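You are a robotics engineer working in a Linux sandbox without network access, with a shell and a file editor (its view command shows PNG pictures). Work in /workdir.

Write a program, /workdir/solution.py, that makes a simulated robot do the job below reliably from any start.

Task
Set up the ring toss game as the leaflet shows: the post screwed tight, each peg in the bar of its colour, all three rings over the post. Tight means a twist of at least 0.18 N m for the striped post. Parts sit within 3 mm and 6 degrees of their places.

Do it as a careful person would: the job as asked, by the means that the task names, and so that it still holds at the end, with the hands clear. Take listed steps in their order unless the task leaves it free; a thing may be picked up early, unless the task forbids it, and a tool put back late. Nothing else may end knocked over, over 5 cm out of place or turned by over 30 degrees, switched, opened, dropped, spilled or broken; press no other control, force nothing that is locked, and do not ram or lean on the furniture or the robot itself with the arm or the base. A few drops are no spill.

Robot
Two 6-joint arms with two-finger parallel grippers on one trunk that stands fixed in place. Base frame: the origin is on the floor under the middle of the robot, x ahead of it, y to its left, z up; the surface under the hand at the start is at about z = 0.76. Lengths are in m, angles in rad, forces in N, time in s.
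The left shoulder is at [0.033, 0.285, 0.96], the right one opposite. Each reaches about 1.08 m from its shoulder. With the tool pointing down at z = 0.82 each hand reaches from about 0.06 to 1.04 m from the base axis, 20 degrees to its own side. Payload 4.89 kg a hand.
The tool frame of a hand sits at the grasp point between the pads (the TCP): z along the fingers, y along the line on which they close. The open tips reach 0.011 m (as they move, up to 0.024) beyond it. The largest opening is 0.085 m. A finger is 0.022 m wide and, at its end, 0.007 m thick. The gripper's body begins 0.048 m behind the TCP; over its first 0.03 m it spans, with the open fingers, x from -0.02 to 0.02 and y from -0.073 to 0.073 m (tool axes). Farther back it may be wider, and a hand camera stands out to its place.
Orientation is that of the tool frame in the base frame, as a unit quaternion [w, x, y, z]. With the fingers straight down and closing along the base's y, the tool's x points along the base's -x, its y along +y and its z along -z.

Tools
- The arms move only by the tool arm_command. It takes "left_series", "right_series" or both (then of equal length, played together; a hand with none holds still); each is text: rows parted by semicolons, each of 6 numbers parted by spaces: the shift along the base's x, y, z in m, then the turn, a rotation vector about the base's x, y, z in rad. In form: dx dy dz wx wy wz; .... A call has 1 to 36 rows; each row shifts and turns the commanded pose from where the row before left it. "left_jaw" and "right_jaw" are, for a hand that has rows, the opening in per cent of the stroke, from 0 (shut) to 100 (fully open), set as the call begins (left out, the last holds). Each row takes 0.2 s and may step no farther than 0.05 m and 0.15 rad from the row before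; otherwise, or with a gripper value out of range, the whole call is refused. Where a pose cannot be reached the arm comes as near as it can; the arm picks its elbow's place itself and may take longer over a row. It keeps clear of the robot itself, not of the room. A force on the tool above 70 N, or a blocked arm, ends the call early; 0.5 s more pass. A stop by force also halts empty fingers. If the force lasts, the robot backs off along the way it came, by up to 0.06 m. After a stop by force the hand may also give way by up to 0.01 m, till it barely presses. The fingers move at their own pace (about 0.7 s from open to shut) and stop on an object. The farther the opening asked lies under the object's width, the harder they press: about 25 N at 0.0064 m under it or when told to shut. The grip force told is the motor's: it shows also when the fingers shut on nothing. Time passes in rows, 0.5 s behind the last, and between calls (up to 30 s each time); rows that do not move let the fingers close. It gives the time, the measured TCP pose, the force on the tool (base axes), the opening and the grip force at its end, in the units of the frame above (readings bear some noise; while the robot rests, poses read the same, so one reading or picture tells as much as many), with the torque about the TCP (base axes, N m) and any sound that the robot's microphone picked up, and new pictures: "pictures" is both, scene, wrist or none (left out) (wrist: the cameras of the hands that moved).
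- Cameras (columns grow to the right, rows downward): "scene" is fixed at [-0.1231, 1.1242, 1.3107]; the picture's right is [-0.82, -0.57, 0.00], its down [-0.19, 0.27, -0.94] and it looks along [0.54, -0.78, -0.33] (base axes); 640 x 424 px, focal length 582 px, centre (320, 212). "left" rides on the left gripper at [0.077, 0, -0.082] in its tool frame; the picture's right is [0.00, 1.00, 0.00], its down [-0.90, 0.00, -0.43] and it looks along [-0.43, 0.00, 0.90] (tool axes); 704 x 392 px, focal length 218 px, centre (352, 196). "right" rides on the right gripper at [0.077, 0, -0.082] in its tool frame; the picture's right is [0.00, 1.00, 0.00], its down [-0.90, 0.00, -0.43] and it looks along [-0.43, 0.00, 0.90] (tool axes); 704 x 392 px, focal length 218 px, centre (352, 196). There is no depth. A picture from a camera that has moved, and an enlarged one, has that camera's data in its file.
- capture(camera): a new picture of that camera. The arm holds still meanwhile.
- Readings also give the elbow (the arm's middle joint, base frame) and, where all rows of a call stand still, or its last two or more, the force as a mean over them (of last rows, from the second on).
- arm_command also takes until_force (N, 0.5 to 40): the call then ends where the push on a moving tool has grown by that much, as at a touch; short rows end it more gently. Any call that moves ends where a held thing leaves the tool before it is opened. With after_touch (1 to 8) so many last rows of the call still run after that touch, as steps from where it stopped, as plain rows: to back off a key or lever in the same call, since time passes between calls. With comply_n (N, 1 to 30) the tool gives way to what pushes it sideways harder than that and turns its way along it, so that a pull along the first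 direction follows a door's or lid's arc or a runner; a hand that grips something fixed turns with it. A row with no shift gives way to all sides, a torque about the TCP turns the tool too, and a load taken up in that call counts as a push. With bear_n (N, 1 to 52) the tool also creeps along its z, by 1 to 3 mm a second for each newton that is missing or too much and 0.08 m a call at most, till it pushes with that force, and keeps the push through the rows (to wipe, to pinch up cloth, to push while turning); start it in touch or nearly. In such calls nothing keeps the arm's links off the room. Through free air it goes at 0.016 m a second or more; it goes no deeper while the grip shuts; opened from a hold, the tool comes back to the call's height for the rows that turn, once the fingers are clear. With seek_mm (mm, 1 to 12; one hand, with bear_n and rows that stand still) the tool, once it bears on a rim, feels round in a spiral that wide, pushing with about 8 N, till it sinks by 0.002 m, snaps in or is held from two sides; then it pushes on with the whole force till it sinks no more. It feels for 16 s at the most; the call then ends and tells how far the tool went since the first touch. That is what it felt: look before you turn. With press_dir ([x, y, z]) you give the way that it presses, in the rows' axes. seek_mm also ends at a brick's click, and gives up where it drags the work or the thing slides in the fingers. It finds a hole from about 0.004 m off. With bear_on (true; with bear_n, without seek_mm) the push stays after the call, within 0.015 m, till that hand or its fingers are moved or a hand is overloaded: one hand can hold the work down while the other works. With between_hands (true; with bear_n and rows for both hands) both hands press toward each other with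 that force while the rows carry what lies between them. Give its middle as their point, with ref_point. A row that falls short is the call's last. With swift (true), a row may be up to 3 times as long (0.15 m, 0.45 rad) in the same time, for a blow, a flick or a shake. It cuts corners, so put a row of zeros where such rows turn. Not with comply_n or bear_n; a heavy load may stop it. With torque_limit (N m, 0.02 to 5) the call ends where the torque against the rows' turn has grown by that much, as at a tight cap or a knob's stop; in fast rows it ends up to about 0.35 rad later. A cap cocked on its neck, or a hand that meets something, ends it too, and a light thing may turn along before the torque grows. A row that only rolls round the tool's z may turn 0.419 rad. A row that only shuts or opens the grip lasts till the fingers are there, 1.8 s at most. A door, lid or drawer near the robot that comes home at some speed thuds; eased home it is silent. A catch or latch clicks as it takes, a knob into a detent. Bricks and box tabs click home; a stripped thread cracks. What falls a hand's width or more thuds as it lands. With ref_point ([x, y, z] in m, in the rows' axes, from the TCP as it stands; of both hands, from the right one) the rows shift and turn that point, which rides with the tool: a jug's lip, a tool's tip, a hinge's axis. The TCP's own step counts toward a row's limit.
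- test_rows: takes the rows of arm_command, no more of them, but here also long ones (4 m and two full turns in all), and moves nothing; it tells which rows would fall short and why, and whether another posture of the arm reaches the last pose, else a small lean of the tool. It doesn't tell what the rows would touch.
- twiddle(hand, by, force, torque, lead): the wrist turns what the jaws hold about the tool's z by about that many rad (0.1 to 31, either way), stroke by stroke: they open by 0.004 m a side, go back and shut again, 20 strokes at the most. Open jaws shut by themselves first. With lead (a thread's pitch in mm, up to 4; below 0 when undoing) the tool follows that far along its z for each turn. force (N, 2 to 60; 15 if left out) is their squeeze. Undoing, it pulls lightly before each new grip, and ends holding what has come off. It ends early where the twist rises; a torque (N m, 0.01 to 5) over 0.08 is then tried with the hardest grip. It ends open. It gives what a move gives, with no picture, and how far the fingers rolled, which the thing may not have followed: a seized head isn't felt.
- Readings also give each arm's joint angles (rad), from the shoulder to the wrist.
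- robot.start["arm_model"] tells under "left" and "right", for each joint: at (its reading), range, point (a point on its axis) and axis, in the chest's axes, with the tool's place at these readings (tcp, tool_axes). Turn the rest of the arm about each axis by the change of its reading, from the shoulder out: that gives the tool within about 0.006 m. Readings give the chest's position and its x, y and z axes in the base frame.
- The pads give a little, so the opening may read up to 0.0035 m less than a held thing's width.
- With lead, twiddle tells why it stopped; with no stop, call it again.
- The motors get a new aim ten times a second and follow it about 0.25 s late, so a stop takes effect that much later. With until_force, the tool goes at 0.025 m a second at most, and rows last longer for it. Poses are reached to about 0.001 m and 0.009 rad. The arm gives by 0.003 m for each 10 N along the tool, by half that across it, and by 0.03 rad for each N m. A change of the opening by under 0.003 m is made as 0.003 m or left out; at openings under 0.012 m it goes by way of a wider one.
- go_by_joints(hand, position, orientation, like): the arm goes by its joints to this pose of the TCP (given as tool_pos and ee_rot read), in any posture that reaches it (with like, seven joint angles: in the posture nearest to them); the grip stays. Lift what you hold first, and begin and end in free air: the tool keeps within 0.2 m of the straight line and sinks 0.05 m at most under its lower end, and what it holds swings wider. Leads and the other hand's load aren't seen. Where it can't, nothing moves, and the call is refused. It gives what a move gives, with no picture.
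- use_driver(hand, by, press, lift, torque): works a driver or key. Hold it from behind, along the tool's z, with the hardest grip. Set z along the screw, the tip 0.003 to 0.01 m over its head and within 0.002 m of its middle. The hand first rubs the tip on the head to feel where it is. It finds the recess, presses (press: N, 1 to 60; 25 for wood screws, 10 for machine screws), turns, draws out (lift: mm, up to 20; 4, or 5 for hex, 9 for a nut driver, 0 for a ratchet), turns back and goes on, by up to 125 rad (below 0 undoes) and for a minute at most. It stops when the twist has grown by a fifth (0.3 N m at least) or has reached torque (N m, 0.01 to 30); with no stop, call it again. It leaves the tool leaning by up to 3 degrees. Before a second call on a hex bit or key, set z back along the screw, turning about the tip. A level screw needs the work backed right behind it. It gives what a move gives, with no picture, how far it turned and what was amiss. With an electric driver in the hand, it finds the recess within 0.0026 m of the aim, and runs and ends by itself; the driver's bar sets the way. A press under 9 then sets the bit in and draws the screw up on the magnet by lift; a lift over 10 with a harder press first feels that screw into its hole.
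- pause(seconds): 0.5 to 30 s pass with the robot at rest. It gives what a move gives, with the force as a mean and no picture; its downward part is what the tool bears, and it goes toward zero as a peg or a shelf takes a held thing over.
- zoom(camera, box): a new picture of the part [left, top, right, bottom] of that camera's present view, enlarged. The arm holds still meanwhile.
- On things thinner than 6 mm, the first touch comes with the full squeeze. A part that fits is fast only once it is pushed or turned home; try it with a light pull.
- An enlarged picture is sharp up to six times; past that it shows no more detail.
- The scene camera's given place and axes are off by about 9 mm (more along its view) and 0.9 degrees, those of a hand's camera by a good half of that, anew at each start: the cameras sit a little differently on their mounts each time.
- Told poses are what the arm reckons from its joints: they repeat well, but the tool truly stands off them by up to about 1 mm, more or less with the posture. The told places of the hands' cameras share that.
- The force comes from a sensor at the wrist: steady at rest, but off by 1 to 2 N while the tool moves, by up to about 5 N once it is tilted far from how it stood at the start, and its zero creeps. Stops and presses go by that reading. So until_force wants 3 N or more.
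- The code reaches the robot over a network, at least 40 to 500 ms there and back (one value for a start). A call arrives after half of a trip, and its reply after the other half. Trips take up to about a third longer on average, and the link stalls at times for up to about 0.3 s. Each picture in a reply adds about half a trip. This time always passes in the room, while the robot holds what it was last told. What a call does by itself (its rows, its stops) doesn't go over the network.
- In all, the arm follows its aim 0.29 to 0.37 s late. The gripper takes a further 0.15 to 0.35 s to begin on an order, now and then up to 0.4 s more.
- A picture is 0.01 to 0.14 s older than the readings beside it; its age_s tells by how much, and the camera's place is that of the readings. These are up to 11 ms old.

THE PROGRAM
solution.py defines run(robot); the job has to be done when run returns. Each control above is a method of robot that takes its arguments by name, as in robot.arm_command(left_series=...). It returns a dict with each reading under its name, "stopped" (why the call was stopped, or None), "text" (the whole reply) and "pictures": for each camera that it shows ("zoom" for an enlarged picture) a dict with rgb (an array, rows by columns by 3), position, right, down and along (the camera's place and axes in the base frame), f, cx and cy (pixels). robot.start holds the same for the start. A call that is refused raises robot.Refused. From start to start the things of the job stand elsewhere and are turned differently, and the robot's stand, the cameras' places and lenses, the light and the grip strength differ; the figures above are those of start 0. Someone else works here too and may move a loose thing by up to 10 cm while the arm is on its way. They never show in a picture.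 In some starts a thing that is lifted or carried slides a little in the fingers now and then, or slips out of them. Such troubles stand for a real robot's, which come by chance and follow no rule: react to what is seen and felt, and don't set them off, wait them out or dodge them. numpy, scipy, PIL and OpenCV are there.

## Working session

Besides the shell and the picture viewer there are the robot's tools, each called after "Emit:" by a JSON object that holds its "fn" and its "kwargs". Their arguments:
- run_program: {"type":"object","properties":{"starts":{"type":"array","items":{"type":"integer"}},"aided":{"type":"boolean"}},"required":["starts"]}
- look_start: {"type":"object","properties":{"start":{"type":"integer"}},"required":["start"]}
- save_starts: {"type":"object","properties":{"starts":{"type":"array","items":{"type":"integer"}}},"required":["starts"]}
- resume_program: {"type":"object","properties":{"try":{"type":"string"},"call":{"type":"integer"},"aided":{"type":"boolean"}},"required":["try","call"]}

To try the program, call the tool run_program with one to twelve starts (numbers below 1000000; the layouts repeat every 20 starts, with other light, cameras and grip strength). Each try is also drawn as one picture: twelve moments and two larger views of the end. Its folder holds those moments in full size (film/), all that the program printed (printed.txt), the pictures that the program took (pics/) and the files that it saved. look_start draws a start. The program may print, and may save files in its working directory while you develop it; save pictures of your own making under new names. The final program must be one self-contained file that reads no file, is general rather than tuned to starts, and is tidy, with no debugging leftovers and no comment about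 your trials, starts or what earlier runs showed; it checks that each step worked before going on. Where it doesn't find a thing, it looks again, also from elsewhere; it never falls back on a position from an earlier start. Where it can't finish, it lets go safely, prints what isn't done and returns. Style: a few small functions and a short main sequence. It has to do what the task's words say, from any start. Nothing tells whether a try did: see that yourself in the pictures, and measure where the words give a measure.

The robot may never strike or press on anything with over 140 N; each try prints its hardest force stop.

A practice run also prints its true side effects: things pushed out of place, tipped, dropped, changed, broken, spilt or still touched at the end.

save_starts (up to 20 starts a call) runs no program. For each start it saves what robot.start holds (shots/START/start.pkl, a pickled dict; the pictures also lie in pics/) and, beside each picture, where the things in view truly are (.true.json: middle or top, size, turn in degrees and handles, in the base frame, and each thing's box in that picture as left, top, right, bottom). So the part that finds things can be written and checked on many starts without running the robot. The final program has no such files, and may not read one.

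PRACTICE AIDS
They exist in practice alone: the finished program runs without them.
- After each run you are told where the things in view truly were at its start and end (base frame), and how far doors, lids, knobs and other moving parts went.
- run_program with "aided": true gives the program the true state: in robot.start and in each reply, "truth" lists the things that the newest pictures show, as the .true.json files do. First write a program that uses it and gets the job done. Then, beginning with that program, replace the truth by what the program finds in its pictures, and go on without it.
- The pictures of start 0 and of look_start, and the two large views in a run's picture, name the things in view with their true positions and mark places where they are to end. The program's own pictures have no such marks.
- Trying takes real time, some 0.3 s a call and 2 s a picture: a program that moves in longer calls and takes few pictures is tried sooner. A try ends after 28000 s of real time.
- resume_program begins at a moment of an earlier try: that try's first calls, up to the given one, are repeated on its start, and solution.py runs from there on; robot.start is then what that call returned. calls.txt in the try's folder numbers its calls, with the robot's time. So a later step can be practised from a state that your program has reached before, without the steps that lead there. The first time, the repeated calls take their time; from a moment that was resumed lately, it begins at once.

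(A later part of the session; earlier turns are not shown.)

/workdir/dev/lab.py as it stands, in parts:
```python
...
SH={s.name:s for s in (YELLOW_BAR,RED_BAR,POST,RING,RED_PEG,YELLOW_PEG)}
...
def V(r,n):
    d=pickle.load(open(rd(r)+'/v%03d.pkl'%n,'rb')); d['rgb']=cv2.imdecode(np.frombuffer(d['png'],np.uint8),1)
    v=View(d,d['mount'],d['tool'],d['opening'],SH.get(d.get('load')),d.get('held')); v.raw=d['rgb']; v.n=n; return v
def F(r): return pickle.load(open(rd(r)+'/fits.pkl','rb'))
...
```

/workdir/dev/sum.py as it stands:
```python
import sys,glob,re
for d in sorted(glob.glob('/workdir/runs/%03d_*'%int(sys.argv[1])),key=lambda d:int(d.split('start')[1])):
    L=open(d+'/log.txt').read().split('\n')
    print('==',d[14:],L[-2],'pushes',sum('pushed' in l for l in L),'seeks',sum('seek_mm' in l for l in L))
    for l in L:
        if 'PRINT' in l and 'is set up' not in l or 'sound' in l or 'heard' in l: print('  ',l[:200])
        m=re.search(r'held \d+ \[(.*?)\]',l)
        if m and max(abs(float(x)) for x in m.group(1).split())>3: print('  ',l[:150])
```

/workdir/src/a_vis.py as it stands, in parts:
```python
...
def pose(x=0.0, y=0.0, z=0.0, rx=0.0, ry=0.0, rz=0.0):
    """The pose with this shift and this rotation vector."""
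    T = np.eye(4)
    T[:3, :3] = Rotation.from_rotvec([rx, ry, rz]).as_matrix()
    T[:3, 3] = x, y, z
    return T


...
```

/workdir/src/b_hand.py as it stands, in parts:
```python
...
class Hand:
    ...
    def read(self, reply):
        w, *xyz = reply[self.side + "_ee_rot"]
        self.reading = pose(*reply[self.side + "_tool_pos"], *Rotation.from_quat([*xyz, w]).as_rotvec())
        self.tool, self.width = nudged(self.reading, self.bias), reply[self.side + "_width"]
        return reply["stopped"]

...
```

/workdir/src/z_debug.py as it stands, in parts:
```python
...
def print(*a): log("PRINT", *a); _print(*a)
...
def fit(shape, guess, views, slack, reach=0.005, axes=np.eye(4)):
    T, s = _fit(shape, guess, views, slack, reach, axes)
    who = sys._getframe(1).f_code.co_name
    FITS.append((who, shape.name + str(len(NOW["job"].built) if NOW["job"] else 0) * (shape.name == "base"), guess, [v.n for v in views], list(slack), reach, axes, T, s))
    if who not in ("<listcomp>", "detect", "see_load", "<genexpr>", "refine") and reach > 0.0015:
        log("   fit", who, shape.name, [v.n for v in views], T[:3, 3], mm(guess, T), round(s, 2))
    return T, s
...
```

Emit:
{"fn": "run_program", "kwargs": {"starts": [45,50,51,53,55,56,58,59,44,46,49,52]}}

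```text
start 45: the program ran to its end; ended at 792 s after 303 calls; force stops 0; side effects: none; picture: runs/018_start45/film.png
truly, at the start (base frame, m): yellow base bar middle [0.747, -0.027, 0.777], turned -91.0 degrees; red cross bar middle [0.739, 0.296, 0.78], turned -48.0 degrees; red peg middle [0.675, -0.224, 0.818], turned -89.0 degrees; yellow peg middle [0.676, -0.29, 0.818], turned -89.0 degrees; yellow peg middle [0.676, -0.356, 0.818], turned -89.0 degrees; red peg middle [0.677, -0.422, 0.818], turned -89.0 degrees; lifebuoy ring middle [0.804, 0.371, 0.777], turned -90.0 degrees; lifebuoy ring middle [0.799, -0.238, 0.777], turned 125.0 degrees; lifebuoy ring middle [0.775, -0.432, 0.777], turned -6.0 degrees; striped post middle [0.673, 0.226, 0.828], turned -90.0 degrees; peg board middle [0.761, -0.322, 0.774], turned -89.0 degrees; bar board middle [0.739, 0.296, 0.771], turned -90.0 degrees
truly, at the end (base frame, m): yellow base bar middle [0.747, -0.027, 0.778], turned -92.0 degrees; red cross bar middle [0.747, -0.027, 0.771], turned 44.0 degrees; red peg middle [0.656, -0.115, 0.811], turned -91.0 degrees; yellow peg middle [0.66, 0.065, 0.812], turned -48.0 degrees; yellow peg middle [0.833, -0.119, 0.812], turned -135.0 degrees; red peg middle [0.837, 0.06, 0.811], turned -85.0 degrees; lifebuoy ring middle [0.747, -0.026, 0.808], turned -121.0 degrees; lifebuoy ring middle [0.747, -0.028, 0.791], turned 149.0 degrees; lifebuoy ring middle [0.748, -0.027, 0.825], turned -8.0 degrees; striped post middle [0.747, -0.027, 0.841], turned -146.0 degrees; bar board middle [0.739, 0.296, 0.771], turned -90.0 degrees; peg board middle [0.761, -0.322, 0.774], turned -89.0 degrees; side plate middle [0.73, -0.74, 0.77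], turned -90.0 degrees; wrapped whale biscuit middle [0.947, 0.547, 0.813], turned -54.0 degrees; wrapped whale biscuit middle [0.95, 0.547, 0.795], turned -56.0 degrees; striped menu card middle [0.977, -0.454, 0.799], turned -121.0 degrees
The game is set up.

start 50: the program ran to its end; ended at 888 s after 313 calls; force stops 0; side effects: none; picture: runs/018_start50/film.png
truly, at the start (base frame, m): yellow base bar middle [0.747, -0.074, 0.777], turned -88.0 degrees; red cross bar middle [0.751, 0.211, 0.78], turned -51.0 degrees; red peg middle [0.658, -0.363, 0.818], turned -84.0 degrees; yellow peg middle [0.664, -0.428, 0.818], turned -84.0 degrees; yellow peg middle [0.671, -0.494, 0.818], turned -84.0 degrees; red peg middle [0.678, -0.56, 0.818], turned -84.0 degrees; lifebuoy ring middle [0.819, 0.283, 0.777], turned -93.0 degrees; lifebuoy ring middle [0.809, -0.357, 0.777], turned -135.0 degrees; lifebuoy ring middle [0.794, -0.5, 0.777], turned 127.0 degrees; striped post middle [0.682, 0.145, 0.828], turned -93.0 degrees; peg board middle [0.752, -0.452, 0.774], turned -84.0 degrees; bar board middle [0.751, 0.211, 0.771], turned -93.0 degrees
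truly, at the end (base frame, m): yellow base bar middle [0.746, -0.075, 0.778], turned -89.0 degrees; red cross bar middle [0.746, -0.075, 0.771], turned 47.0 degrees; red peg middle [0.66, -0.166, 0.811], turned -86.0 degrees; yellow peg middle [0.655, 0.013, 0.812], turned -50.0 degrees; yellow peg middle [0.836, -0.162, 0.812], turned -42.0 degrees; red peg middle [0.832, 0.017, 0.811], turned -125.0 degrees; lifebuoy ring middle [0.745, -0.074, 0.808], turned -130.0 degrees; lifebuoy ring middle [0.746, -0.076, 0.791], turned -111.0 degrees; lifebuoy ring middle [0.745, -0.075, 0.825], turned 122.0 degrees; striped post middle [0.746, -0.075, 0.841], turned -149.0 degrees; peg board middle [0.752, -0.452, 0.774], turned -84.0 degrees; bar board middle [0.751, 0.211, 0.771], turned -93.0 degrees; side plate middle [0.73, 0.64, 0.77], turned -90.0 degrees; wrapped whale biscuit middle [0.947, 0.447, 0.813], turned -54.0 degrees; striped menu card middle [0.977, -0.554, 0.799], turned -121.0 degrees; side plate middle [0.73, -0.84, 0.77], turned -90.0 degrees
The game is set up.

start 51: the program ran to its end; ended at 845 s after 329 calls; force stops 0; side effects: none; picture: runs/018_start51/film.png
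truly, at the start (base frame, m): yellow base bar middle [0.614, -0.038, 0.777], turned -80.0 degrees; red cross bar middle [0.612, 0.265, 0.78], turned -48.0 degrees; red peg middle [0.529, -0.264, 0.818], turned -91.0 degrees; yellow peg middle [0.528, -0.33, 0.818], turned -91.0 degrees; yellow peg middle [0.528, -0.396, 0.818], turned -91.0 degrees; red peg middle [0.527, -0.462, 0.818], turned -91.0 degrees; lifebuoy ring middle [0.676, 0.34, 0.777], turned -90.0 degrees; lifebuoy ring middle [0.681, -0.263, 0.777], turned 62.0 degrees; lifebuoy ring middle [0.63, -0.461, 0.777], turned -61.0 degrees; striped post middle [0.546, 0.195, 0.828], turned -90.0 degrees; peg board middle [0.613, -0.364, 0.774], turned -91.0 degrees; striped menu card middle [0.827, -0.504, 0.799], turned -121.0 degrees; wrapped whale biscuit middle [0.904, -0.535, 0.831], turned -119.0 degrees; bar board middle [0.612, 0.265, 0.771], turned -90.0 degrees; wrapped whale biscuit middle [0.904, -0.535, 0.813], turned -119.0 degrees; wrapped lifebuoy biscuit middle [0.844, -0.637, 0.831], turned -119.0 degrees
truly, at the end (base frame, m): yellow base bar middle [0.613, -0.037, 0.778], turned -81.0 degrees; red cross bar middle [0.613, -0.037, 0.771], turned 55.0 degrees; red peg middle [0.541, -0.141, 0.811], turned -90.0 degrees; yellow peg middle [0.511, 0.036, 0.812], turned -135.0 degrees; yellow peg middle [0.716, -0.111, 0.812], turned -43.0 degrees; red peg middle [0.686, 0.066, 0.811], turned -89.0 degrees; lifebuoy ring middle [0.614, -0.037, 0.808], turned -109.0 degrees; lifebuoy ring middle [0.614, -0.038, 0.791], turned 56.0 degrees; lifebuoy ring middle [0.613, -0.038, 0.825], turned -55.0 degrees; striped post middle [0.613, -0.037, 0.841], turned -140.0 degrees; peg board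 middle [0.613, -0.364, 0.774], turned -91.0 degrees; bar board middle [0.612, 0.265, 0.771], turned -90.0 degrees; wrapped whale biscuit middle [0.797, 0.497, 0.813], turned -54.0 degrees; side plate middle [0.58, 0.69, 0.77], turned -90.0 degrees; wrapped whale biscuit middle [0.8, 0.497, 0.795], turned -56.0 degrees; striped menu card middle [0.827, -0.504, 0.799], turned -121.0 degrees
The game is set up.

start 53: the program ran to its end; ended at 865 s after 311 calls; force stops 0; side effects: none; picture: runs/018_start53/film.png
truly, at the start (base frame, m): yellow base bar middle [0.692, -0.047, 0.777], turned -91.0 degrees; red cross bar middle [0.698, 0.241, 0.78], turned -47.0 degrees; red peg middle [0.615, -0.272, 0.818], turned -89.0 degrees; yellow peg middle [0.617, -0.338, 0.818], turned -89.0 degrees; yellow peg middle [0.619, -0.404, 0.818], turned -89.0 degrees; red peg middle [0.62, -0.47, 0.818], turned -89.0 degrees; lifebuoy ring middle [0.761, 0.317, 0.777], turned -89.0 degrees; lifebuoy ring middle [0.748, -0.27, 0.777], turned 107.0 degrees; lifebuoy ring middle [0.772, -0.451, 0.777], turned -29.0 degrees; striped post middle [0.634, 0.169, 0.828], turned -89.0 degrees; peg board middle [0.703, -0.369, 0.774], turned -89.0 degrees; striped menu card middle [0.927, -0.504, 0.799], turned -121.0 degrees; bar board middle [0.698, 0.241, 0.771], turned -89.0 degrees; wrapped whale biscuit middle [1.004, -0.535, 0.831], turned -119.0 degrees; wrapped lifebuoy biscuit middle [0.944, -0.637, 0.831], turned -119.0 degrees; wrapped whale biscuit middle [1.004, -0.535, 0.813], turned -119.0 degrees
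truly, at the end (base frame, m): yellow base bar middle [0.692, -0.046, 0.778], turned -93.0 degrees; red cross bar middle [0.692, -0.046, 0.771], turned 43.0 degrees; red peg middle [0.6, -0.132, 0.811], turned -91.0 degrees; yellow peg middle [0.607, 0.047, 0.812], turned -43.0 degrees; yellow peg middle [0.777, -0.14, 0.812], turned -45.0 degrees; red peg middle [0.784, 0.04, 0.811], turned -84.0 degrees; lifebuoy ring middle [0.693, -0.045, 0.808], turned -120.0 degrees; lifebuoy ring middle [0.693, -0.047, 0.791], turned 131.0 degrees; lifebuoy ring middle [0.691, -0.047, 0.825], turned -32.0 degrees; striped post middle [0.692, -0.046, 0.841], turned -137.0 degrees; peg board middle [0.703, -0.369, 0.774], turned -89.0 degrees; bar board middle [0.698, 0.241, 0.771], turned -89.0 degrees; wrapped whale biscuit middle [0.897, 0.497, 0.813], turned -54.0 degrees; side plate middle [0.68, 0.69, 0.77], turned -90.0 degrees; side plate middle [0.68, -0.79, 0.77], turned -90.0 degrees; striped menu card middle [0.927, -0.504, 0.799], turned -121.0 degrees
The game is set up.

start 55: the program ran to its end; ended at 104 s after 50 calls; force stops 0; side effects: none; picture: runs/018_start55/film.png
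truly, at the start (base frame, m): yellow base bar middle [0.656, -0.021, 0.777], turned -90.0 degrees; red cross bar middle [0.647, 0.275, 0.78], turned -51.0 degrees; red peg middle [0.561, -0.285, 0.818], turned -88.0 degrees; yellow peg middle [0.564, -0.351, 0.818], turned -88.0 degrees; yellow peg middle [0.566, -0.417, 0.818], turned -88.0 degrees; red peg middle [0.568, -0.483, 0.818], turned -88.0 degrees; lifebuoy ring middle [0.714, 0.346, 0.777], turned -93.0 degrees; lifebuoy ring middle [0.713, -0.262, 0.777], turned 97.0 degrees; lifebuoy ring middle [0.681, -0.401, 0.777], turned 81.0 degrees; striped post middle [0.577, 0.208, 0.828], turned -93.0 degrees; peg board middle [0.65, -0.381, 0.774], turned -88.0 degrees; bar board middle [0.647, 0.275, 0.771], turned -93.0 degrees; striped menu card middle [0.877, -0.504, 0.799], turned -121.0 degrees
truly, at the end (base frame, m): yellow base bar middle [0.602, 0.011, 0.777], turned -91.0 degrees; red cross bar middle [0.647, 0.275, 0.78], turned -51.0 degrees; red peg middle [0.561, -0.285, 0.818], turned -88.0 degrees; yellow peg middle [0.564, -0.351, 0.818], turned -88.0 degrees; yellow peg middle [0.566, -0.417, 0.818], turned -88.0 degrees; red peg middle [0.568, -0.483, 0.818], turned -88.0 degrees; lifebuoy ring middle [0.714, 0.346, 0.777], turned -93.0 degrees; lifebuoy ring middle [0.713, -0.262, 0.777], turned 97.0 degrees; lifebuoy ring middle [0.681, -0.401, 0.777], turned 81.0 degrees; striped post middle [0.577, 0.208, 0.828], turned -93.0 degrees; peg board middle [0.65, -0.381, 0.774], turned -88.0 degrees; bar board middle [0.647, 0.275, 0.771], turned -93.0 degrees; wrapped whale biscuit middle [0.847, 0.497, 0.813], turned -54.0 degrees; side plate middle [0.63, 0.69, 0.77], turned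 -90.0 degrees; striped menu card middle [0.877, -0.504, 0.799], turned -121.0 degrees; side plate middle [0.63, -0.79, 0.77], turned -90.0 degrees
A step failed: the yellow bar is not where it seemed to be.
A step failed: the left hand does not get where it should.
A step failed: the left hand does not get where it should.
A step failed: the left hand does not get where it should.
A step failed: the left hand does not get where it should.
A step failed: the left hand does not get where it should.
A step failed: the left hand does not get where it should.
A step failed: the left hand does not get where it should.
A step failed: the left hand does not get where it should.
Not in place: red bar, post, yellow peg, yellow peg, red peg, red peg, ring, ring, ring

start 56: the program ran to its end; ended at 905 s after 326 calls; force stops 0; side effects: none; picture: runs/018_start56/film.png
truly, at the start (base frame, m): yellow base bar middle [0.709, -0.012, 0.777], turned -169.0 degrees; red cross bar middle [0.707, 0.314, 0.78], turned -46.0 degrees; red peg middle [0.627, -0.216, 0.818], turned -90.0 degrees; yellow peg middle [0.627, -0.282, 0.818], turned -90.0 degrees; yellow peg middle [0.627, -0.348, 0.818], turned -90.0 degrees; red peg middle [0.627, -0.414, 0.818], turned -90.0 degrees; lifebuoy ring middle [0.769, 0.391, 0.777], turned -88.0 degrees; lifebuoy ring middle [0.752, -0.249, 0.777], turned -70.0 degrees; lifebuoy ring middle [0.768, -0.441, 0.777], turned -45.0 degrees; striped post middle [0.644, 0.242, 0.828], turned -88.0 degrees; peg board middle [0.712, -0.315, 0.774], turned -90.0 degrees; bar board middle [0.707, 0.314, 0.771], turned -88.0 degrees
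truly, at the end (base frame, m): yellow base bar middle [0.71, -0.012, 0.778], turned -169.0 degrees; red cross bar middle [0.71, -0.012, 0.771], turned -34.0 degrees; red peg middle [0.815, -0.082, 0.811], turned -91.0 degrees; yellow peg middle [0.639, -0.116, 0.812], turned -43.0 degrees; yellow peg middle [0.781, 0.092, 0.812], turned -153.0 degrees; red peg middle [0.605, 0.059, 0.811], turned -88.0 degrees; lifebuoy ring middle [0.709, -0.012, 0.808], turned -106.0 degrees; lifebuoy ring middle [0.71, -0.013, 0.791], turned -92.0 degrees; lifebuoy ring middle [0.709, -0.013, 0.825], turned -49.0 degrees; striped post middle [0.71, -0.012, 0.841], turned -109.0 degrees; bar board middle [0.707, 0.314, 0.771], turned -88.0 degrees; peg board middle [0.712, -0.315, 0.774], turned -90.0 degrees; wrapped whale biscuit middle [0.897, 0.547, 0.813], turned -54.0 degrees; side plate middle [0.68, -0.74, 0.77], turned -90.0 degrees; striped menu card middle [0.927, -0.454, 0.799], turned -121.0 degrees; side plate middle [0.68, 0.74, 0.77], turned -90.0 degrees
The game is set up.

start 58: the program ran to its end; ended at 918 s after 325 calls; force stops 0; side effects: none; picture: runs/018_start58/film.png
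truly, at the start (base frame, m): yellow base bar middle [0.595, -0.015, 0.777], turned 79.0 degrees; red cross bar middle [0.602, 0.286, 0.78], turned -46.0 degrees; red peg middle [0.504, -0.236, 0.818], turned -90.0 degrees; yellow peg middle [0.504, -0.302, 0.818], turned -90.0 degrees; yellow peg middle [0.504, -0.368, 0.818], turned -90.0 degrees; red peg middle [0.504, -0.434, 0.818], turned -90.0 degrees; lifebuoy ring middle [0.663, 0.363, 0.777], turned -88.0 degrees; lifebuoy ring middle [0.652, -0.237, 0.777], turned 16.0 degrees; lifebuoy ring middle [0.61, -0.441, 0.777], turned 17.0 degrees; striped post middle [0.538, 0.214, 0.828], turned -88.0 degrees; peg board middle [0.589, -0.335, 0.774], turned -90.0 degrees; striped menu card middle [0.827, -0.454, 0.799], turned -121.0 degrees; bar board middle [0.602, 0.286, 0.771], turned -88.0 degrees; wrapped whale biscuit middle [0.904, -0.485, 0.831], turned -119.0 degrees; wrapped whale biscuit middle [0.904, -0.485, 0.813], turned -119.0 degrees; wrapped lifebuoy biscuit middle [0.844, -0.587, 0.831], turned -119.0 degrees
truly, at the end (base frame, m): yellow base bar middle [0.598, -0.011, 0.778], turned 79.0 degrees; red cross bar middle [0.598, -0.011, 0.771], turned 35.0 degrees; red peg middle [0.494, -0.083, 0.811], turned -91.0 degrees; yellow peg middle [0.528, 0.094, 0.812], turned -136.0 degrees; yellow peg middle [0.668, -0.116, 0.812], turned -46.0 degrees; red peg middle [0.702, 0.06, 0.811], turned -92.0 degrees; lifebuoy ring middle [0.6, -0.011, 0.808], turned -129.0 degrees; lifebuoy ring middle [0.598, -0.012, 0.791], turned 26.0 degrees; lifebuoy ring middle [0.599, -0.01, 0.825], turned 9.0 degrees; striped post middle [0.598, -0.011, 0.841], turned -139.0 degrees; peg board middle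 [0.589, -0.335, 0.774], turned -90.0 degrees; bar board middle [0.602, 0.286, 0.771], turned -88.0 degrees; side plate middle [0.58, -0.74, 0.77], turned -90.0 degrees; wrapped whale biscuit middle [0.797, 0.547, 0.813], turned -54.0 degrees; wrapped whale biscuit middle [0.8, 0.547, 0.795], turned -56.0 degrees; side plate middle [0.58, 0.74, 0.77], turned -90.0 degrees
The game is set up.

start 59: the program ran to its end; ended at 847 s after 317 calls; force stops 0; side effects: none; picture: runs/018_start59/film.png
truly, at the start (base frame, m): yellow base bar middle [0.732, 0.042, 0.777], turned -87.0 degrees; red cross bar middle [0.694, 0.323, 0.78], turned -46.0 degrees; red peg middle [0.62, -0.196, 0.818], turned -87.0 degrees; yellow peg middle [0.624, -0.261, 0.818], turned -87.0 degrees; yellow peg middle [0.627, -0.327, 0.818], turned -87.0 degrees; red peg middle [0.63, -0.393, 0.818], turned -87.0 degrees; lifebuoy ring middle [0.755, 0.4, 0.777], turned -88.0 degrees; lifebuoy ring middle [0.742, -0.175, 0.777], turned 37.0 degrees; lifebuoy ring middle [0.731, -0.364, 0.777], turned -35.0 degrees; striped post middle [0.63, 0.251, 0.828], turned -88.0 degrees; bar board middle [0.694, 0.323, 0.771], turned -88.0 degrees; peg board middle [0.71, -0.29, 0.774], turned -87.0 degrees; ring toss leaflet middle [0.97, 0.03, 0.893], turned -90.0 degrees
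truly, at the end (base frame, m): yellow base bar middle [0.732, 0.043, 0.778], turned -88.0 degrees; red cross bar middle [0.731, 0.043, 0.771], turned 48.0 degrees; red peg middle [0.646, -0.05, 0.811], turned -84.0 degrees; yellow peg middle [0.64, 0.129, 0.812], turned -49.0 degrees; yellow peg middle [0.823, -0.043, 0.812], turned -48.0 degrees; red peg middle [0.816, 0.136, 0.811], turned -70.0 degrees; lifebuoy ring middle [0.732, 0.044, 0.808], turned -116.0 degrees; lifebuoy ring middle [0.731, 0.042, 0.791], turned 65.0 degrees; lifebuoy ring middle [0.732, 0.043, 0.825], turned -33.0 degrees; striped post middle [0.732, 0.043, 0.841], turned -138.0 degrees; peg board middle [0.71, -0.29, 0.774], turned -87.0 degrees; bar board middle [0.694, 0.323, 0.771], turned -88.0 degrees; wrapped whale biscuit middle [0.897, 0.597, 0.813], turned -54.0 degrees; striped menu card middle [0.927, -0.404, 0.799], turned -121.0 degrees; side plate middle [0.68, -0.69, 0.77], turned -90.0 degrees; side plate middle [0.68, 0.79, 0.77], turned -90.0 degrees
The game is set up.

start 44: the program ran to its end; ended at 849 s after 318 calls; force stops 0; side effects: none; picture: runs/018_start44/film.png
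truly, at the start (base frame, m): yellow base bar middle [0.776, 0.024, 0.777], turned -94.0 degrees; red cross bar middle [0.756, 0.313, 0.78], turned -47.0 degrees; red peg middle [0.669, -0.205, 0.818], turned -89.0 degrees; yellow peg middle [0.67, -0.271, 0.818], turned -89.0 degrees; yellow peg middle [0.67, -0.337, 0.818], turned -89.0 degrees; red peg middle [0.671, -0.403, 0.818], turned -89.0 degrees; lifebuoy ring middle [0.819, 0.388, 0.777], turned -89.0 degrees; lifebuoy ring middle [0.794, -0.275, 0.777], turned 155.0 degrees; lifebuoy ring middle [0.774, -0.401, 0.777], turned -176.0 degrees; striped post middle [0.691, 0.242, 0.828], turned -89.0 degrees; peg board middle [0.755, -0.303, 0.774], turned -89.0 degrees; bar board middle [0.756, 0.313, 0.771], turned -89.0 degrees
truly, at the end (base frame, m): yellow base bar middle [0.775, 0.024, 0.778], turned -95.0 degrees; red cross bar middle [0.775, 0.024, 0.771], turned 41.0 degrees; red peg middle [0.68, -0.059, 0.811], turned -85.0 degrees; yellow peg middle [0.694, 0.12, 0.812], turned -42.0 degrees; yellow peg middle [0.856, -0.072, 0.812], turned -147.0 degrees; red peg middle [0.87, 0.107, 0.811], turned -117.0 degrees; lifebuoy ring middle [0.775, 0.026, 0.808], turned -124.0 degrees; lifebuoy ring middle [0.774, 0.023, 0.791], turned 175.0 degrees; lifebuoy ring middle [0.775, 0.024, 0.825], turned -176.0 degrees; striped post middle [0.775, 0.024, 0.841], turned -137.0 degrees; peg board middle [0.755, -0.303, 0.774], turned -89.0 degrees; bar board middle [0.756, 0.313, 0.771], turned -89.0 degrees; wrapped whale biscuit middle [0.947, 0.547, 0.813], turned -54.0 degrees; side plate middle [0.73, 0.74, 0.77], turned -90.0 degrees; striped menu card middle [0.977, -0.454, 0.799], turned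 -121.0 degrees; wrapped whale biscuit middle [1.019, 0.451, 0.831], turned -53.0 degrees
The game is set up.

start 46: the program ran to its end; ended at 911 s after 313 calls; force stops 0; side effects: none; picture: runs/018_start46/film.png
truly, at the start (base frame, m): yellow base bar middle [0.618, -0.014, 0.777], turned -83.0 degrees; red cross bar middle [0.61, 0.322, 0.78], turned -47.0 degrees; red peg middle [0.533, -0.233, 0.818], turned -93.0 degrees; yellow peg middle [0.53, -0.299, 0.818], turned -93.0 degrees; yellow peg middle [0.526, -0.365, 0.818], turned -93.0 degrees; red peg middle [0.523, -0.431, 0.818], turned -93.0 degrees; lifebuoy ring middle [0.673, 0.397, 0.777], turned -89.0 degrees; lifebuoy ring middle [0.617, -0.23, 0.777], turned 161.0 degrees; lifebuoy ring middle [0.641, -0.42, 0.777], turned -138.0 degrees; striped post middle [0.545, 0.251, 0.828], turned -89.0 degrees; peg board middle [0.613, -0.336, 0.774], turned -93.0 degrees; bar board middle [0.61, 0.322, 0.771], turned -89.0 degrees; striped menu card middle [0.827, -0.454, 0.799], turned -121.0 degrees; ring toss leaflet middle [0.87, -0.02, 0.893], turned -90.0 degrees; wrapped lifebuoy biscuit middle [0.844, -0.587, 0.831], turned -119.0 degrees; wrapped lifebuoy biscuit middle [0.845, -0.586, 0.813], turned -122.0 degrees
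truly, at the end (base frame, m): yellow base bar middle [0.618, -0.016, 0.778], turned -86.0 degrees; red cross bar middle [0.618, -0.016, 0.771], turned -130.0 degrees; red peg middle [0.538, -0.112, 0.811], turned -97.0 degrees; yellow peg middle [0.523, 0.067, 0.812], turned -142.0 degrees; yellow peg middle [0.714, -0.098, 0.812], turned -131.0 degrees; red peg middle [0.699, 0.081, 0.811], turned -95.0 degrees; lifebuoy ring middle [0.618, -0.014, 0.825], turned -75.0 degrees; lifebuoy ring middle [0.619, -0.015, 0.791], turned 132.0 degrees; lifebuoy ring middle [0.618, -0.017, 0.808], turned -99.0 degrees; striped post middle [0.618, -0.016, 0.841], turned -143.0 degrees; peg board middle [0.613, -0.336, 0.774], turned -93.0 degrees; bar board middle [0.61, 0.322, 0.771], turned -89.0 degrees; wrapped whale biscuit middle [0.797, 0.547, 0.813], turned -54.0 degrees; side plate middle [0.58, -0.74, 0.77], turned -90.0 degrees; wrapped whale biscuit middle [0.8, 0.547, 0.795], turned -56.0 degrees; striped menu card middle [0.827, -0.454, 0.799], turned -121.0 degrees
A step failed: the red bar was not where it had been.
The game is set up.

start 49: the program ran to its end; ended at 895 s after 332 calls; force stops 0; side effects: none; picture: runs/018_start49/film.png
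truly, at the start (base frame, m): yellow base bar middle [0.71, 0.003, 0.777], turned -102.0 degrees; red cross bar middle [0.712, 0.315, 0.78], turned -48.0 degrees; red peg middle [0.624, -0.23, 0.818], turned -96.0 degrees; yellow peg middle [0.618, -0.296, 0.818], turned -96.0 degrees; yellow peg middle [0.612, -0.361, 0.818], turned -96.0 degrees; red peg middle [0.605, -0.427, 0.818], turned -96.0 degrees; lifebuoy ring middle [0.776, 0.39, 0.777], turned -90.0 degrees; lifebuoy ring middle [0.71, -0.259, 0.777], turned -167.0 degrees; lifebuoy ring middle [0.714, -0.447, 0.777], turned 134.0 degrees; striped post middle [0.646, 0.245, 0.828], turned -90.0 degrees; peg board middle [0.699, -0.337, 0.774], turned -96.0 degrees; bar board middle [0.712, 0.315, 0.771], turned -90.0 degrees; striped menu card middle [0.927, -0.454, 0.799], turned -121.0 degrees; ring toss leaflet middle [0.97, -0.02, 0.893], turned -90.0 degrees
truly, at the end (base frame, m): yellow base bar middle [0.709, 0.003, 0.778], turned -101.0 degrees; red cross bar middle [0.709, 0.003, 0.771], turned 35.0 degrees; red peg middle [0.605, -0.069, 0.811], turned -91.0 degrees; yellow peg middle [0.64, 0.108, 0.812], turned -136.0 degrees; yellow peg middle [0.779, -0.102, 0.812], turned -135.0 degrees; red peg middle [0.813, 0.074, 0.811], turned -93.0 degrees; lifebuoy ring middle [0.709, 0.003, 0.808], turned -134.0 degrees; lifebuoy ring middle [0.708, 0.002, 0.791], turned 171.0 degrees; lifebuoy ring middle [0.709, 0.003, 0.825], turned 132.0 degrees; striped post middle [0.709, 0.003, 0.841], turned -146.0 degrees; peg board middle [0.699, -0.337, 0.774], turned -96.0 degrees; bar board middle [0.712, 0.315, 0.771], turned -90.0 degrees; wrapped whale biscuit middle [0.897, 0.547, 0.813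], turned -54.0 degrees; wrapped whale biscuit middle [0.9, 0.547, 0.795], turned -56.0 degrees; side plate middle [0.68, 0.74, 0.77], turned -90.0 degrees; side plate middle [0.68, -0.74, 0.77], turned -90.0 degrees
A step failed: the ring slipped out of the fingers.
The game is set up.

start 52: the program ran to its end; ended at 996 s after 345 calls; force stops 0; side effects: none; picture: runs/018_start52/film.png
truly, at the start (base frame, m): yellow base bar middle [0.764, 0.054, 0.777], turned -88.0 degrees; red cross bar middle [0.762, 0.365, 0.78], turned -48.0 degrees; red peg middle [0.682, -0.177, 0.818], turned -96.0 degrees; yellow peg middle [0.675, -0.242, 0.818], turned -96.0 degrees; yellow peg middle [0.668, -0.308, 0.818], turned -96.0 degrees; red peg middle [0.661, -0.373, 0.818], turned -96.0 degrees; lifebuoy ring middle [0.826, 0.44, 0.777], turned -90.0 degrees; lifebuoy ring middle [0.789, -0.185, 0.777], turned 35.0 degrees; lifebuoy ring middle [0.783, -0.378, 0.777], turned -62.0 degrees; striped post middle [0.696, 0.295, 0.828], turned -90.0 degrees; peg board middle [0.756, -0.284, 0.774], turned -96.0 degrees; striped menu card middle [0.977, -0.404, 0.799], turned -121.0 degrees; bar board middle [0.762, 0.365, 0.771], turned -90.0 degrees
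truly, at the end (base frame, m): yellow base bar middle [0.765, 0.056, 0.778], turned -87.0 degrees; red cross bar middle [0.765, 0.056, 0.771], turned 49.0 degrees; red peg middle [0.682, -0.039, 0.811], turned -92.0 degrees; yellow peg middle [0.671, 0.141, 0.812], turned -128.0 degrees; yellow peg middle [0.858, -0.028, 0.812], turned -145.0 degrees; red peg middle [0.848, 0.151, 0.811], turned -136.0 degrees; lifebuoy ring middle [0.764, 0.058, 0.808], turned -118.0 degrees; lifebuoy ring middle [0.765, 0.055, 0.791], turned 54.0 degrees; lifebuoy ring middle [0.766, 0.057, 0.825], turned -79.0 degrees; striped post middle [0.765, 0.056, 0.841], turned -142.0 degrees; peg board middle [0.756, -0.284, 0.774], turned -96.0 degrees; bar board middle [0.762, 0.365, 0.771], turned -90.0 degrees; side plate middle [0.73, 0.79, 0.77], turned -90.0 degrees; striped menu card middle [0.977, -0.404, 0.799], turned -121.0 degrees; side plate middle [0.73, -0.69, 0.77], turned -90.0 degrees; wrapped whale biscuit middle [1.019, 0.501, 0.831], turned -53.0 degrees
A step failed: the red bar slipped out of the fingers.
A step failed: the ring slipped out of the fingers.
The game is set up.
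```

```bash
cd /workdir; cut -c1-200 runs/018_start55/log.txt | head -30; sed -n 14,32p runs/018_start55/calls.txt | cut -c1-150; python3 dev/sum.py 18
```

```text
[12 26s]    fit calibrate base [2, 3, 4, 5] [ 0.6571 -0.0207  0.782 ] [ 3.6 -1.2  0.   0.   0.  -0.1] 0.73
[12 26s]    fit calibrate base [2, 3, 4, 5] [ 0.6571 -0.0207  0.7821] [ 0. -0.  0.  0.  0. -0.] 0.75
[12 26s] mount left [-0.0007 -0.001   0.0031 -0.0081  0.0005  0.0005]
[22 56s]    fit calibrate base [6, 7, 8, 9] [ 0.641  -0.0289  0.7819] [-16.1  -8.2  -0.2  -0.   -0.   -1.4] 0.2
[22 56s]    fit calibrate base [6, 7, 8, 9] [ 0.6405 -0.0306  0.7818] [-0.5 -1.7 -0.1 -0.  -0.   0.6] 0.23
[22 56s] PRINT A step failed: the yellow bar is not where it seemed to be.
[27 67s] PRINT A step failed: the left hand does not get where it should.
[30 70s] PRINT A step failed: the left hand does not get where it should.
[33 74s] PRINT A step failed: the left hand does not get where it should.
[36 78s] PRINT A step failed: the left hand does not get where it should.
[39 82s] PRINT A step failed: the left hand does not get where it should.
[42 86s] PRINT A step failed: the left hand does not get where it should.
[45 89s] PRINT A step failed: the left hand does not get where it should.
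[48 93s] PRINT A step failed: the left hand does not get where it should.
[50 104s] PRINT Not in place: red bar, post, yellow peg, yellow peg, red peg, red peg, ring, ring, ring
[50 104s] END 75
14 37.5 s arm_command
15 37.7 s zoom
16 41.8 s arm_command
17 42.1 s zoom
18 48.6 s arm_command
19 48.9 s zoom
20 52.9 s arm_command
21 55.6 s arm_command
22 56.0 s zoom
23 58.0 s arm_command
24 59.9 s arm_command
25 61.4 s arm_command
26 65.5 s arm_command
27 66.7 s arm_command
28 68.2 s arm_command
29 69.4 s arm_command
30 70.5 s arm_command
31 72.0 s arm_command
32 73.2 s arm_command
== 018_start44 [318 849s] END 829 pushes 5 seeks 0
== 018_start45 [303 792s] END 779 pushes 3 seeks 1
== 018_start46 [313 910s] END 904 pushes 3 seeks 2
   [38 92s] PRINT A step failed: the red bar was not where it had been.
== 018_start49 [332 895s] END 934 pushes 4 seeks 3
   [44 103s]    held 17 [ 0.1  0.3  6.3  0.  -6.6 -0. ] [0.38 0.39 0.26 0.29 0.3  0.32 0.48 0.15 0.  ]
   [292 797s]     arm_command r {} [0.752, -0.3694, 0.9569] 0.0 [0.4, -0.8, -0.6] 29.9 row 7 (right hand): the held thing left the tool; the commanded pose is now the measured one heard: thud
   [292 797s] PRINT A step failed: the ring slipped out of the fingers.
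== 018_start50 [313 888s] END 872 pushes 4 seeks 1
== 018_start51 [329 845s] END 874 pushes 5 seeks 1
== 018_start52 [345 995s] END 949 pushes 4 seeks 2
   [41 101s] PRINT A step failed: the red bar slipped out of the fingers.
   [145 493s]    held 47 [ 2.4  0.2 -5.8  0.   0.  -0. ] [0.47 0.3  0.22 0.47 0.57 0.34 0.32 0.44 0.24]
   [291 854s] PRINT A step failed: the ring slipped out of the fingers.
== 018_start53 [311 865s] END 861 pushes 3 seeks 4
== 018_start55 [50 104s] END 75 pushes 0 seeks 0
   [22 56s] PRINT A step failed: the yellow bar is not where it seemed to be.
   [27 67s] PRINT A step failed: the left hand does not get where it should.
   [30 70s] PRINT A step failed: the left hand does not get where it should.
   [33 74s] PRINT A step failed: the left hand does not get where it should.
   [36 78s] PRINT A step failed: the left hand does not get where it should.
   [39 82s] PRINT A step failed: the left hand does not get where it should.
   [42 86s] PRINT A step failed: the left hand does not get where it should.
   [45 89s] PRINT A step failed: the left hand does not get where it should.
   [48 93s] PRINT A step failed: the left hand does not get where it should.
   [50 104s] PRINT Not in place: red bar, post, yellow peg, yellow peg, red peg, red peg, ring, ring, ring
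== 018_start56 [326 905s] END 898 pushes 4 seeks 1
   [251 726s]    held 77 [-7.3 -0.5  3.4  0.   0.2 -0.1] [0.47 0.48 0.18 0.46 0.27 0.21 0.37 0.19 0.14]
   [253 729s]    held 78 [ 1.8  1.3 -3.3 -0.1 -0.2  0. ] [0.45 0.42 0.17 0.51 0.29 0.19 0.34 0.23 0.15]
== 018_start58 [325 918s] END 889 pushes 4 seeks 2
== 018_start59 [317 847s] END 862 pushes 4 seeks 3
   [181 542s]    held 54 [ 0.5  0.3 -3.4  0.   0.1 -0. ] [0.65 0.4  0.28 0.42 0.78 0.3  0.47 0.6  0.4 ]
   [281 763s]    held 84 [-1.3 -0.1  2.8  0.   6.4  0. ] [0.44 0.47 0.25 0.48 0.44 0.23 0.45 0.48 0.2 ]
   [283 765s]    held 85 [ 1.7  0.4 -2.8  0.  -6.5 -0. ] [0.49 0.56 0.35 0.58 0.47 0.29 0.46 0.57 0.18]
```

View /workdir/runs/018_start55/film.png

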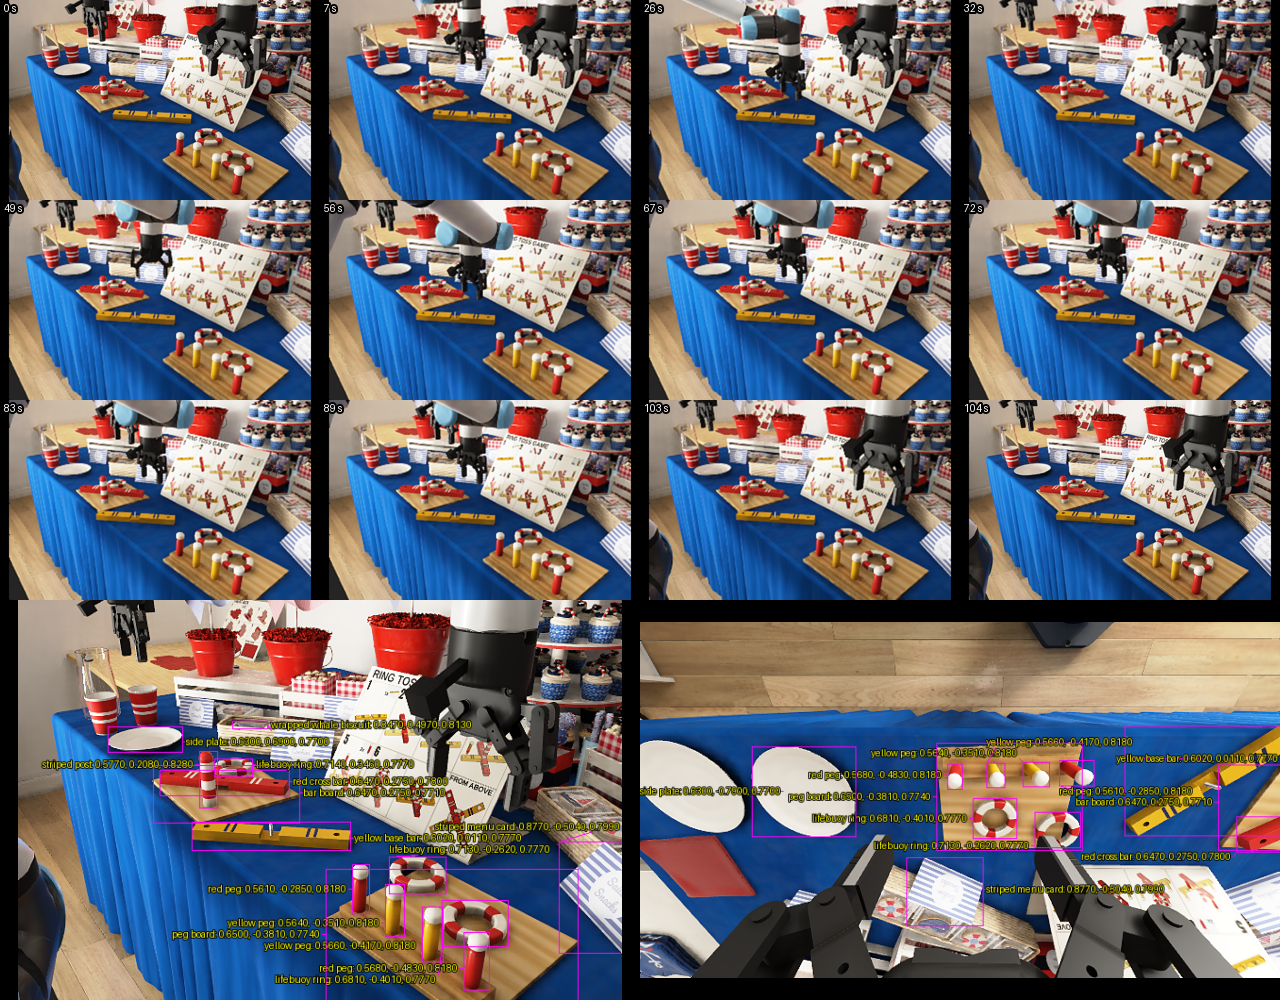

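```bash
cd /workdir; cat > /tmp/t1.py <<'E'
exec(open('/workdir/dev/lab.py').read().split("if __name__")[0])
import collections
S=collections.defaultdict(list)
for d in sorted(glob.glob('runs/018_*')+glob.glob('runs/015_*')):
    r=d[5:8]+'/'+d.split('start')[1]
    fs=F(r)
    for f in fs:
        if f[0] in('see_cross','calibrate'): S[f[0],f[1],len(f[3])].append(f[8])
        if f[0]=='see_part': S[f[0],f[1],0].append(f[8])
for k,v in sorted(S.items()): print(k,len(v),np.round(np.sort(v)[:5],2),np.round(np.median(v),2))
for r in ('18/45','18/51'):
    fs=F(r)
    for f in [f for f in fs if f[0]=='see_part' and f[1]=='red bar'][1:3]+[f for f in fs if f[0]=='see_cross' and f[1]=='base0'][:2]:
        vs=[V(r,n) for n in f[3]]
        print(f[0],f[1],f[3],round(f[8],2),[round(fit(SH[f[1]],f[7]@pose(dx),vs,np.array(f[4]),f[5])[1],2) for dx in (0.01,0.02,0.04,0.07,-0.01,-0.02,-0.04,-0.07)])
E
python3 /tmp/t1.py; awk '/^\[(3[4-9]|4[0-9]|5[0-9]) /' runs/018_start46/log.txt | cut -c1-170 | head -14;  awk '/^\[(3[4-9]|4[0-9]|5[0-9]) /' runs/018_start52/log.txt | cut -c1-170 | head -16; awk '/^\[(28[6-9]|29[0-9]|30[0-9]) /' runs/018_start52/log.txt | cut -c1-170 | head -12
```

```text
('calibrate', 'base0', 4) 80 [0.2  0.23 0.73 0.75 0.81] 0.9
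('see_cross', 'base0', 1) 46 [0.86 0.87 0.87 0.88 0.88] 0.9
('see_cross', 'base0', 2) 19 [0.74 0.82 0.82 0.82 0.83] 0.84
('see_cross', 'base1', 1) 82 [0.72 0.79 0.81 0.81 0.81] 0.89
('see_cross', 'base1', 2) 19 [0.62 0.64 0.64 0.64 0.64] 0.66
('see_cross', 'base2', 1) 48 [0.75 0.75 0.76 0.82 0.82] 0.87
('see_cross', 'base2', 2) 19 [0.59 0.6  0.6  0.6  0.62] 0.64
('see_cross', 'base3', 1) 51 [0.7  0.7  0.71 0.71 0.72] 0.78
('see_cross', 'base3', 2) 19 [0.56 0.58 0.58 0.6  0.6 ] 0.61
('see_cross', 'base4', 1) 48 [0.43 0.45 0.49 0.5  0.51] 0.6
('see_cross', 'base4', 2) 19 [0.55 0.56 0.58 0.58 0.59] 0.62
('see_cross', 'base5', 1) 50 [0.46 0.53 0.54 0.54 0.54] 0.64
('see_cross', 'base5', 2) 19 [0.55 0.58 0.59 0.59 0.59] 0.64
('see_cross', 'base6', 1) 78 [0.56 0.58 0.59 0.59 0.59] 0.71
('see_cross', 'base6', 2) 43 [0.54 0.55 0.57 0.57 0.57] 0.62
('see_cross', 'base7', 1) 70 [0.54 0.58 0.59 0.59 0.6 ] 0.72
('see_cross', 'base7', 2) 43 [0.43 0.45 0.45 0.46 0.46] 0.51
('see_cross', 'base8', 1) 82 [0.38 0.42 0.45 0.49 0.49] 0.69
('see_cross', 'base8', 2) 46 [0.42 0.42 0.45 0.45 0.45] 0.49
('see_part', 'post', 0) 57 [0.6  0.65 0.69 0.69 0.7 ] 0.8
('see_part', 'red bar', 0) 63 [0.   0.68 0.69 0.77 0.79] 0.94
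('see_part', 'red peg', 0) 114 [0.4  0.5  0.5  0.54 0.55] 0.82
('see_part', 'ring', 0) 182 [0.51 0.52 0.52 0.54 0.54] 0.68
('see_part', 'yellow peg', 0) 114 [0.38 0.4  0.4  0.45 0.45] 0.81
see_part red bar [15] 0.94 [np.float64(0.39), np.float64(0.37), np.float64(0.34), np.float64(0.33), np.float64(0.34), np.float64(0.33), np.float64(0.31), np.float64(0.34)]
see_part red bar [16] 0.68 [np.float64(0.37), np.float64(0.33), np.float64(0.37), np.float64(0.37), np.float64(0.25), np.float64(0.23), np.float64(0.29), np.float64(0.28)]
see_cross base0 [17] 0.93 [np.float64(0.36), np.float64(0.17), np.float64(0.16), np.float64(0.22), np.float64(0.36), np.float64(0.36), np.float64(0.18), np.float64(0.22)]
see_cross base0 [18] 0.91 [np.float64(0.36), np.float64(0.36), np.float64(0.17), np.float64(0.24), np.float64(0.35), np.float64(0.35), np.float64(0.18), np.float64(0.24)]
see_part red bar [15] 0.93 [np.float64(0.36), np.float64(0.38), np.float64(0.34), np.float64(0.32), np.float64(0.33), np.float64(0.32), np.float64(0.32), np.float64(0.34)]
see_part red bar [16] 0.94 [np.float64(0.38), np.float64(0.4), np.float64(0.34), np.float64(0.37), np.float64(0.37), np.float64(0.36), np.float64(0.37), np.float64(0.37)]
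see_cross base0 [17] 0.92 [np.float64(0.35), np.float64(0.35), np.float64(0.15), np.float64(0.22), np.float64(0.35), np.float64(0.35), np.float64(0.15), np.float64(0.22)]
see_cross base0 [18] 0.89 [np.float64(0.35), np.float64(0.35), np.float64(0.17), np.float64(0.27), np.float64(0.34), np.float64(0.34), np.float64(0.15), np.float64(0.29)]
[36 88s]    part red bar 15 [0.6111 0.3217 0.7908] 0.0 [0.96 0.94]
[38 92s] PRINT A step failed: the red bar was not where it had been.
[45 105s] survey [0.3] red bar [0.6  0.35 0.78]; post [0.545 0.251 0.828]; ring [0.675 0.397 0.778]
[47 113s]    fit see_cross base [19] [ 0.6183 -0.014   0.7823] [ 1.  -1.   0.1  0.   0.  -0.3] 0.94
[47 113s] lay_bar red bar
[49 118s]    part red bar 20 [0.5996 0.3496 0.7909] 0.0 [0.94 0.94]
[49 118s]    grip [ 0.5756  0.3763  0.7939 -0.     -0.     -0.      2.3032] 0.0214
[52 128s]    part red bar 21 [0.5994 0.3495 0.7912] 0.0 [0.94 0.93]
[54 133s]    part red bar 22 [0.5992 0.3495 0.7911] 0.0 [0.95 0.94]
[55 136s]     arm_command l {'left_jaw': 0.0} [0.575, 0.3761, 0.7949] 0.036 [-0.4, -0.4, 1.3] 32.7  
[34 85s]    part red bar 14 [0.762  0.3649 0.791 ] 0.0 [0.94 0.94]
[34 85s]    grip [ 0.7859  0.338   0.794  -0.0001 -0.0001 -0.     -0.8443] 0.0223
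[37 92s]    part red bar 15 [0.762  0.3649 0.7909] 0.0 [0.95 0.92]
[39 96s]    part red bar 16 [0.7619 0.3649 0.7909] 0.0 [0.94 0.87]
[40 99s]     arm_command l {'left_jaw': 0.0} [0.7858, 0.3381, 0.7945] 0.0359 [0.7, 0.3, 0.0] 23.7  
[41 101s]     arm_command l {} [0.7859, 0.3381, 0.8343] 0.0 [0.0, 0.2, -1.0] 17.7 row 4 (left hand): the held thing left the tool; the commanded pose is now the measured 
[41 101s] PRINT A step failed: the red bar slipped out of the fingers.
[47 111s] survey [0.34] red bar [0.763 0.364 0.78 ]; post [0.695 0.295 0.829]; ring [0.827 0.439 0.778]
[49 118s]    fit see_cross base [19] [0.7644 0.0544 0.782 ] [-1.2  0.6  0.1  0.   0.  -0.4] 0.93
[49 118s] lay_bar red bar
[51 123s]    part red bar 20 [0.7622 0.3636 0.7908] 0.0 [0.95 0.95]
[51 123s]    grip [ 0.7865  0.337   0.7938 -0.     -0.0001 -0.     -0.8303] 0.022
[54 130s]    part red bar 21 [0.7621 0.3635 0.791 ] 0.0 [0.95 0.92]
[56 134s]    part red bar 22 [0.7621 0.3635 0.7908] 0.0 [0.93 0.87]
[57 137s]     arm_command l {'left_jaw': 0.0} [0.7871, 0.338, 0.7939] 0.0359 [-0.7, -0.8, -0.4] 23.7  
[286 843s]    part ring 88 [ 0.7841 -0.3785  0.7772] 0.0 [0.72 0.68]
[288 848s]    part ring 89 [ 0.784  -0.3786  0.7776] 0.0 [0.66 0.54]
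[289 850s]     arm_command r {'right_jaw': 0.0} [0.8199, -0.3843, 0.7972] 0.0195 [2.6, 1.4, 1.1] 23.7  
[291 854s]     arm_command r {} [0.8203, -0.3845, 0.8978] 0.0 [2.6, 1.6, -0.3] 19.6 row 4 (right hand): the held thing left the tool; the commanded pose is now the measur
[291 854s] PRINT A step failed: the ring slipped out of the fingers.
[297 866s] survey [-0.38] ring [ 0.798 -0.374  0.779]
[299 872s]    fit see_cross base [92] [0.7663 0.056  0.7831] [ 1.6 -0.2  0.7  0.   0.1  0.4] 0.68
[299 872s] hang_ring ring
[301 878s]    part ring 93 [ 0.7988 -0.3748  0.7777] 0.0 [0.66 0.65]
[301 878s]    grip [ 0.8363 -0.3812  0.7966  0.7839  0.0493  0.     -1.5081] 0.0157
[304 887s]    part ring 94 [ 0.7991 -0.3749  0.7769] 0.0 [0.75 0.7 ]
[306 892s]    part ring 95 [ 0.799  -0.3749  0.7771] 0.0 [0.69 0.57]
```

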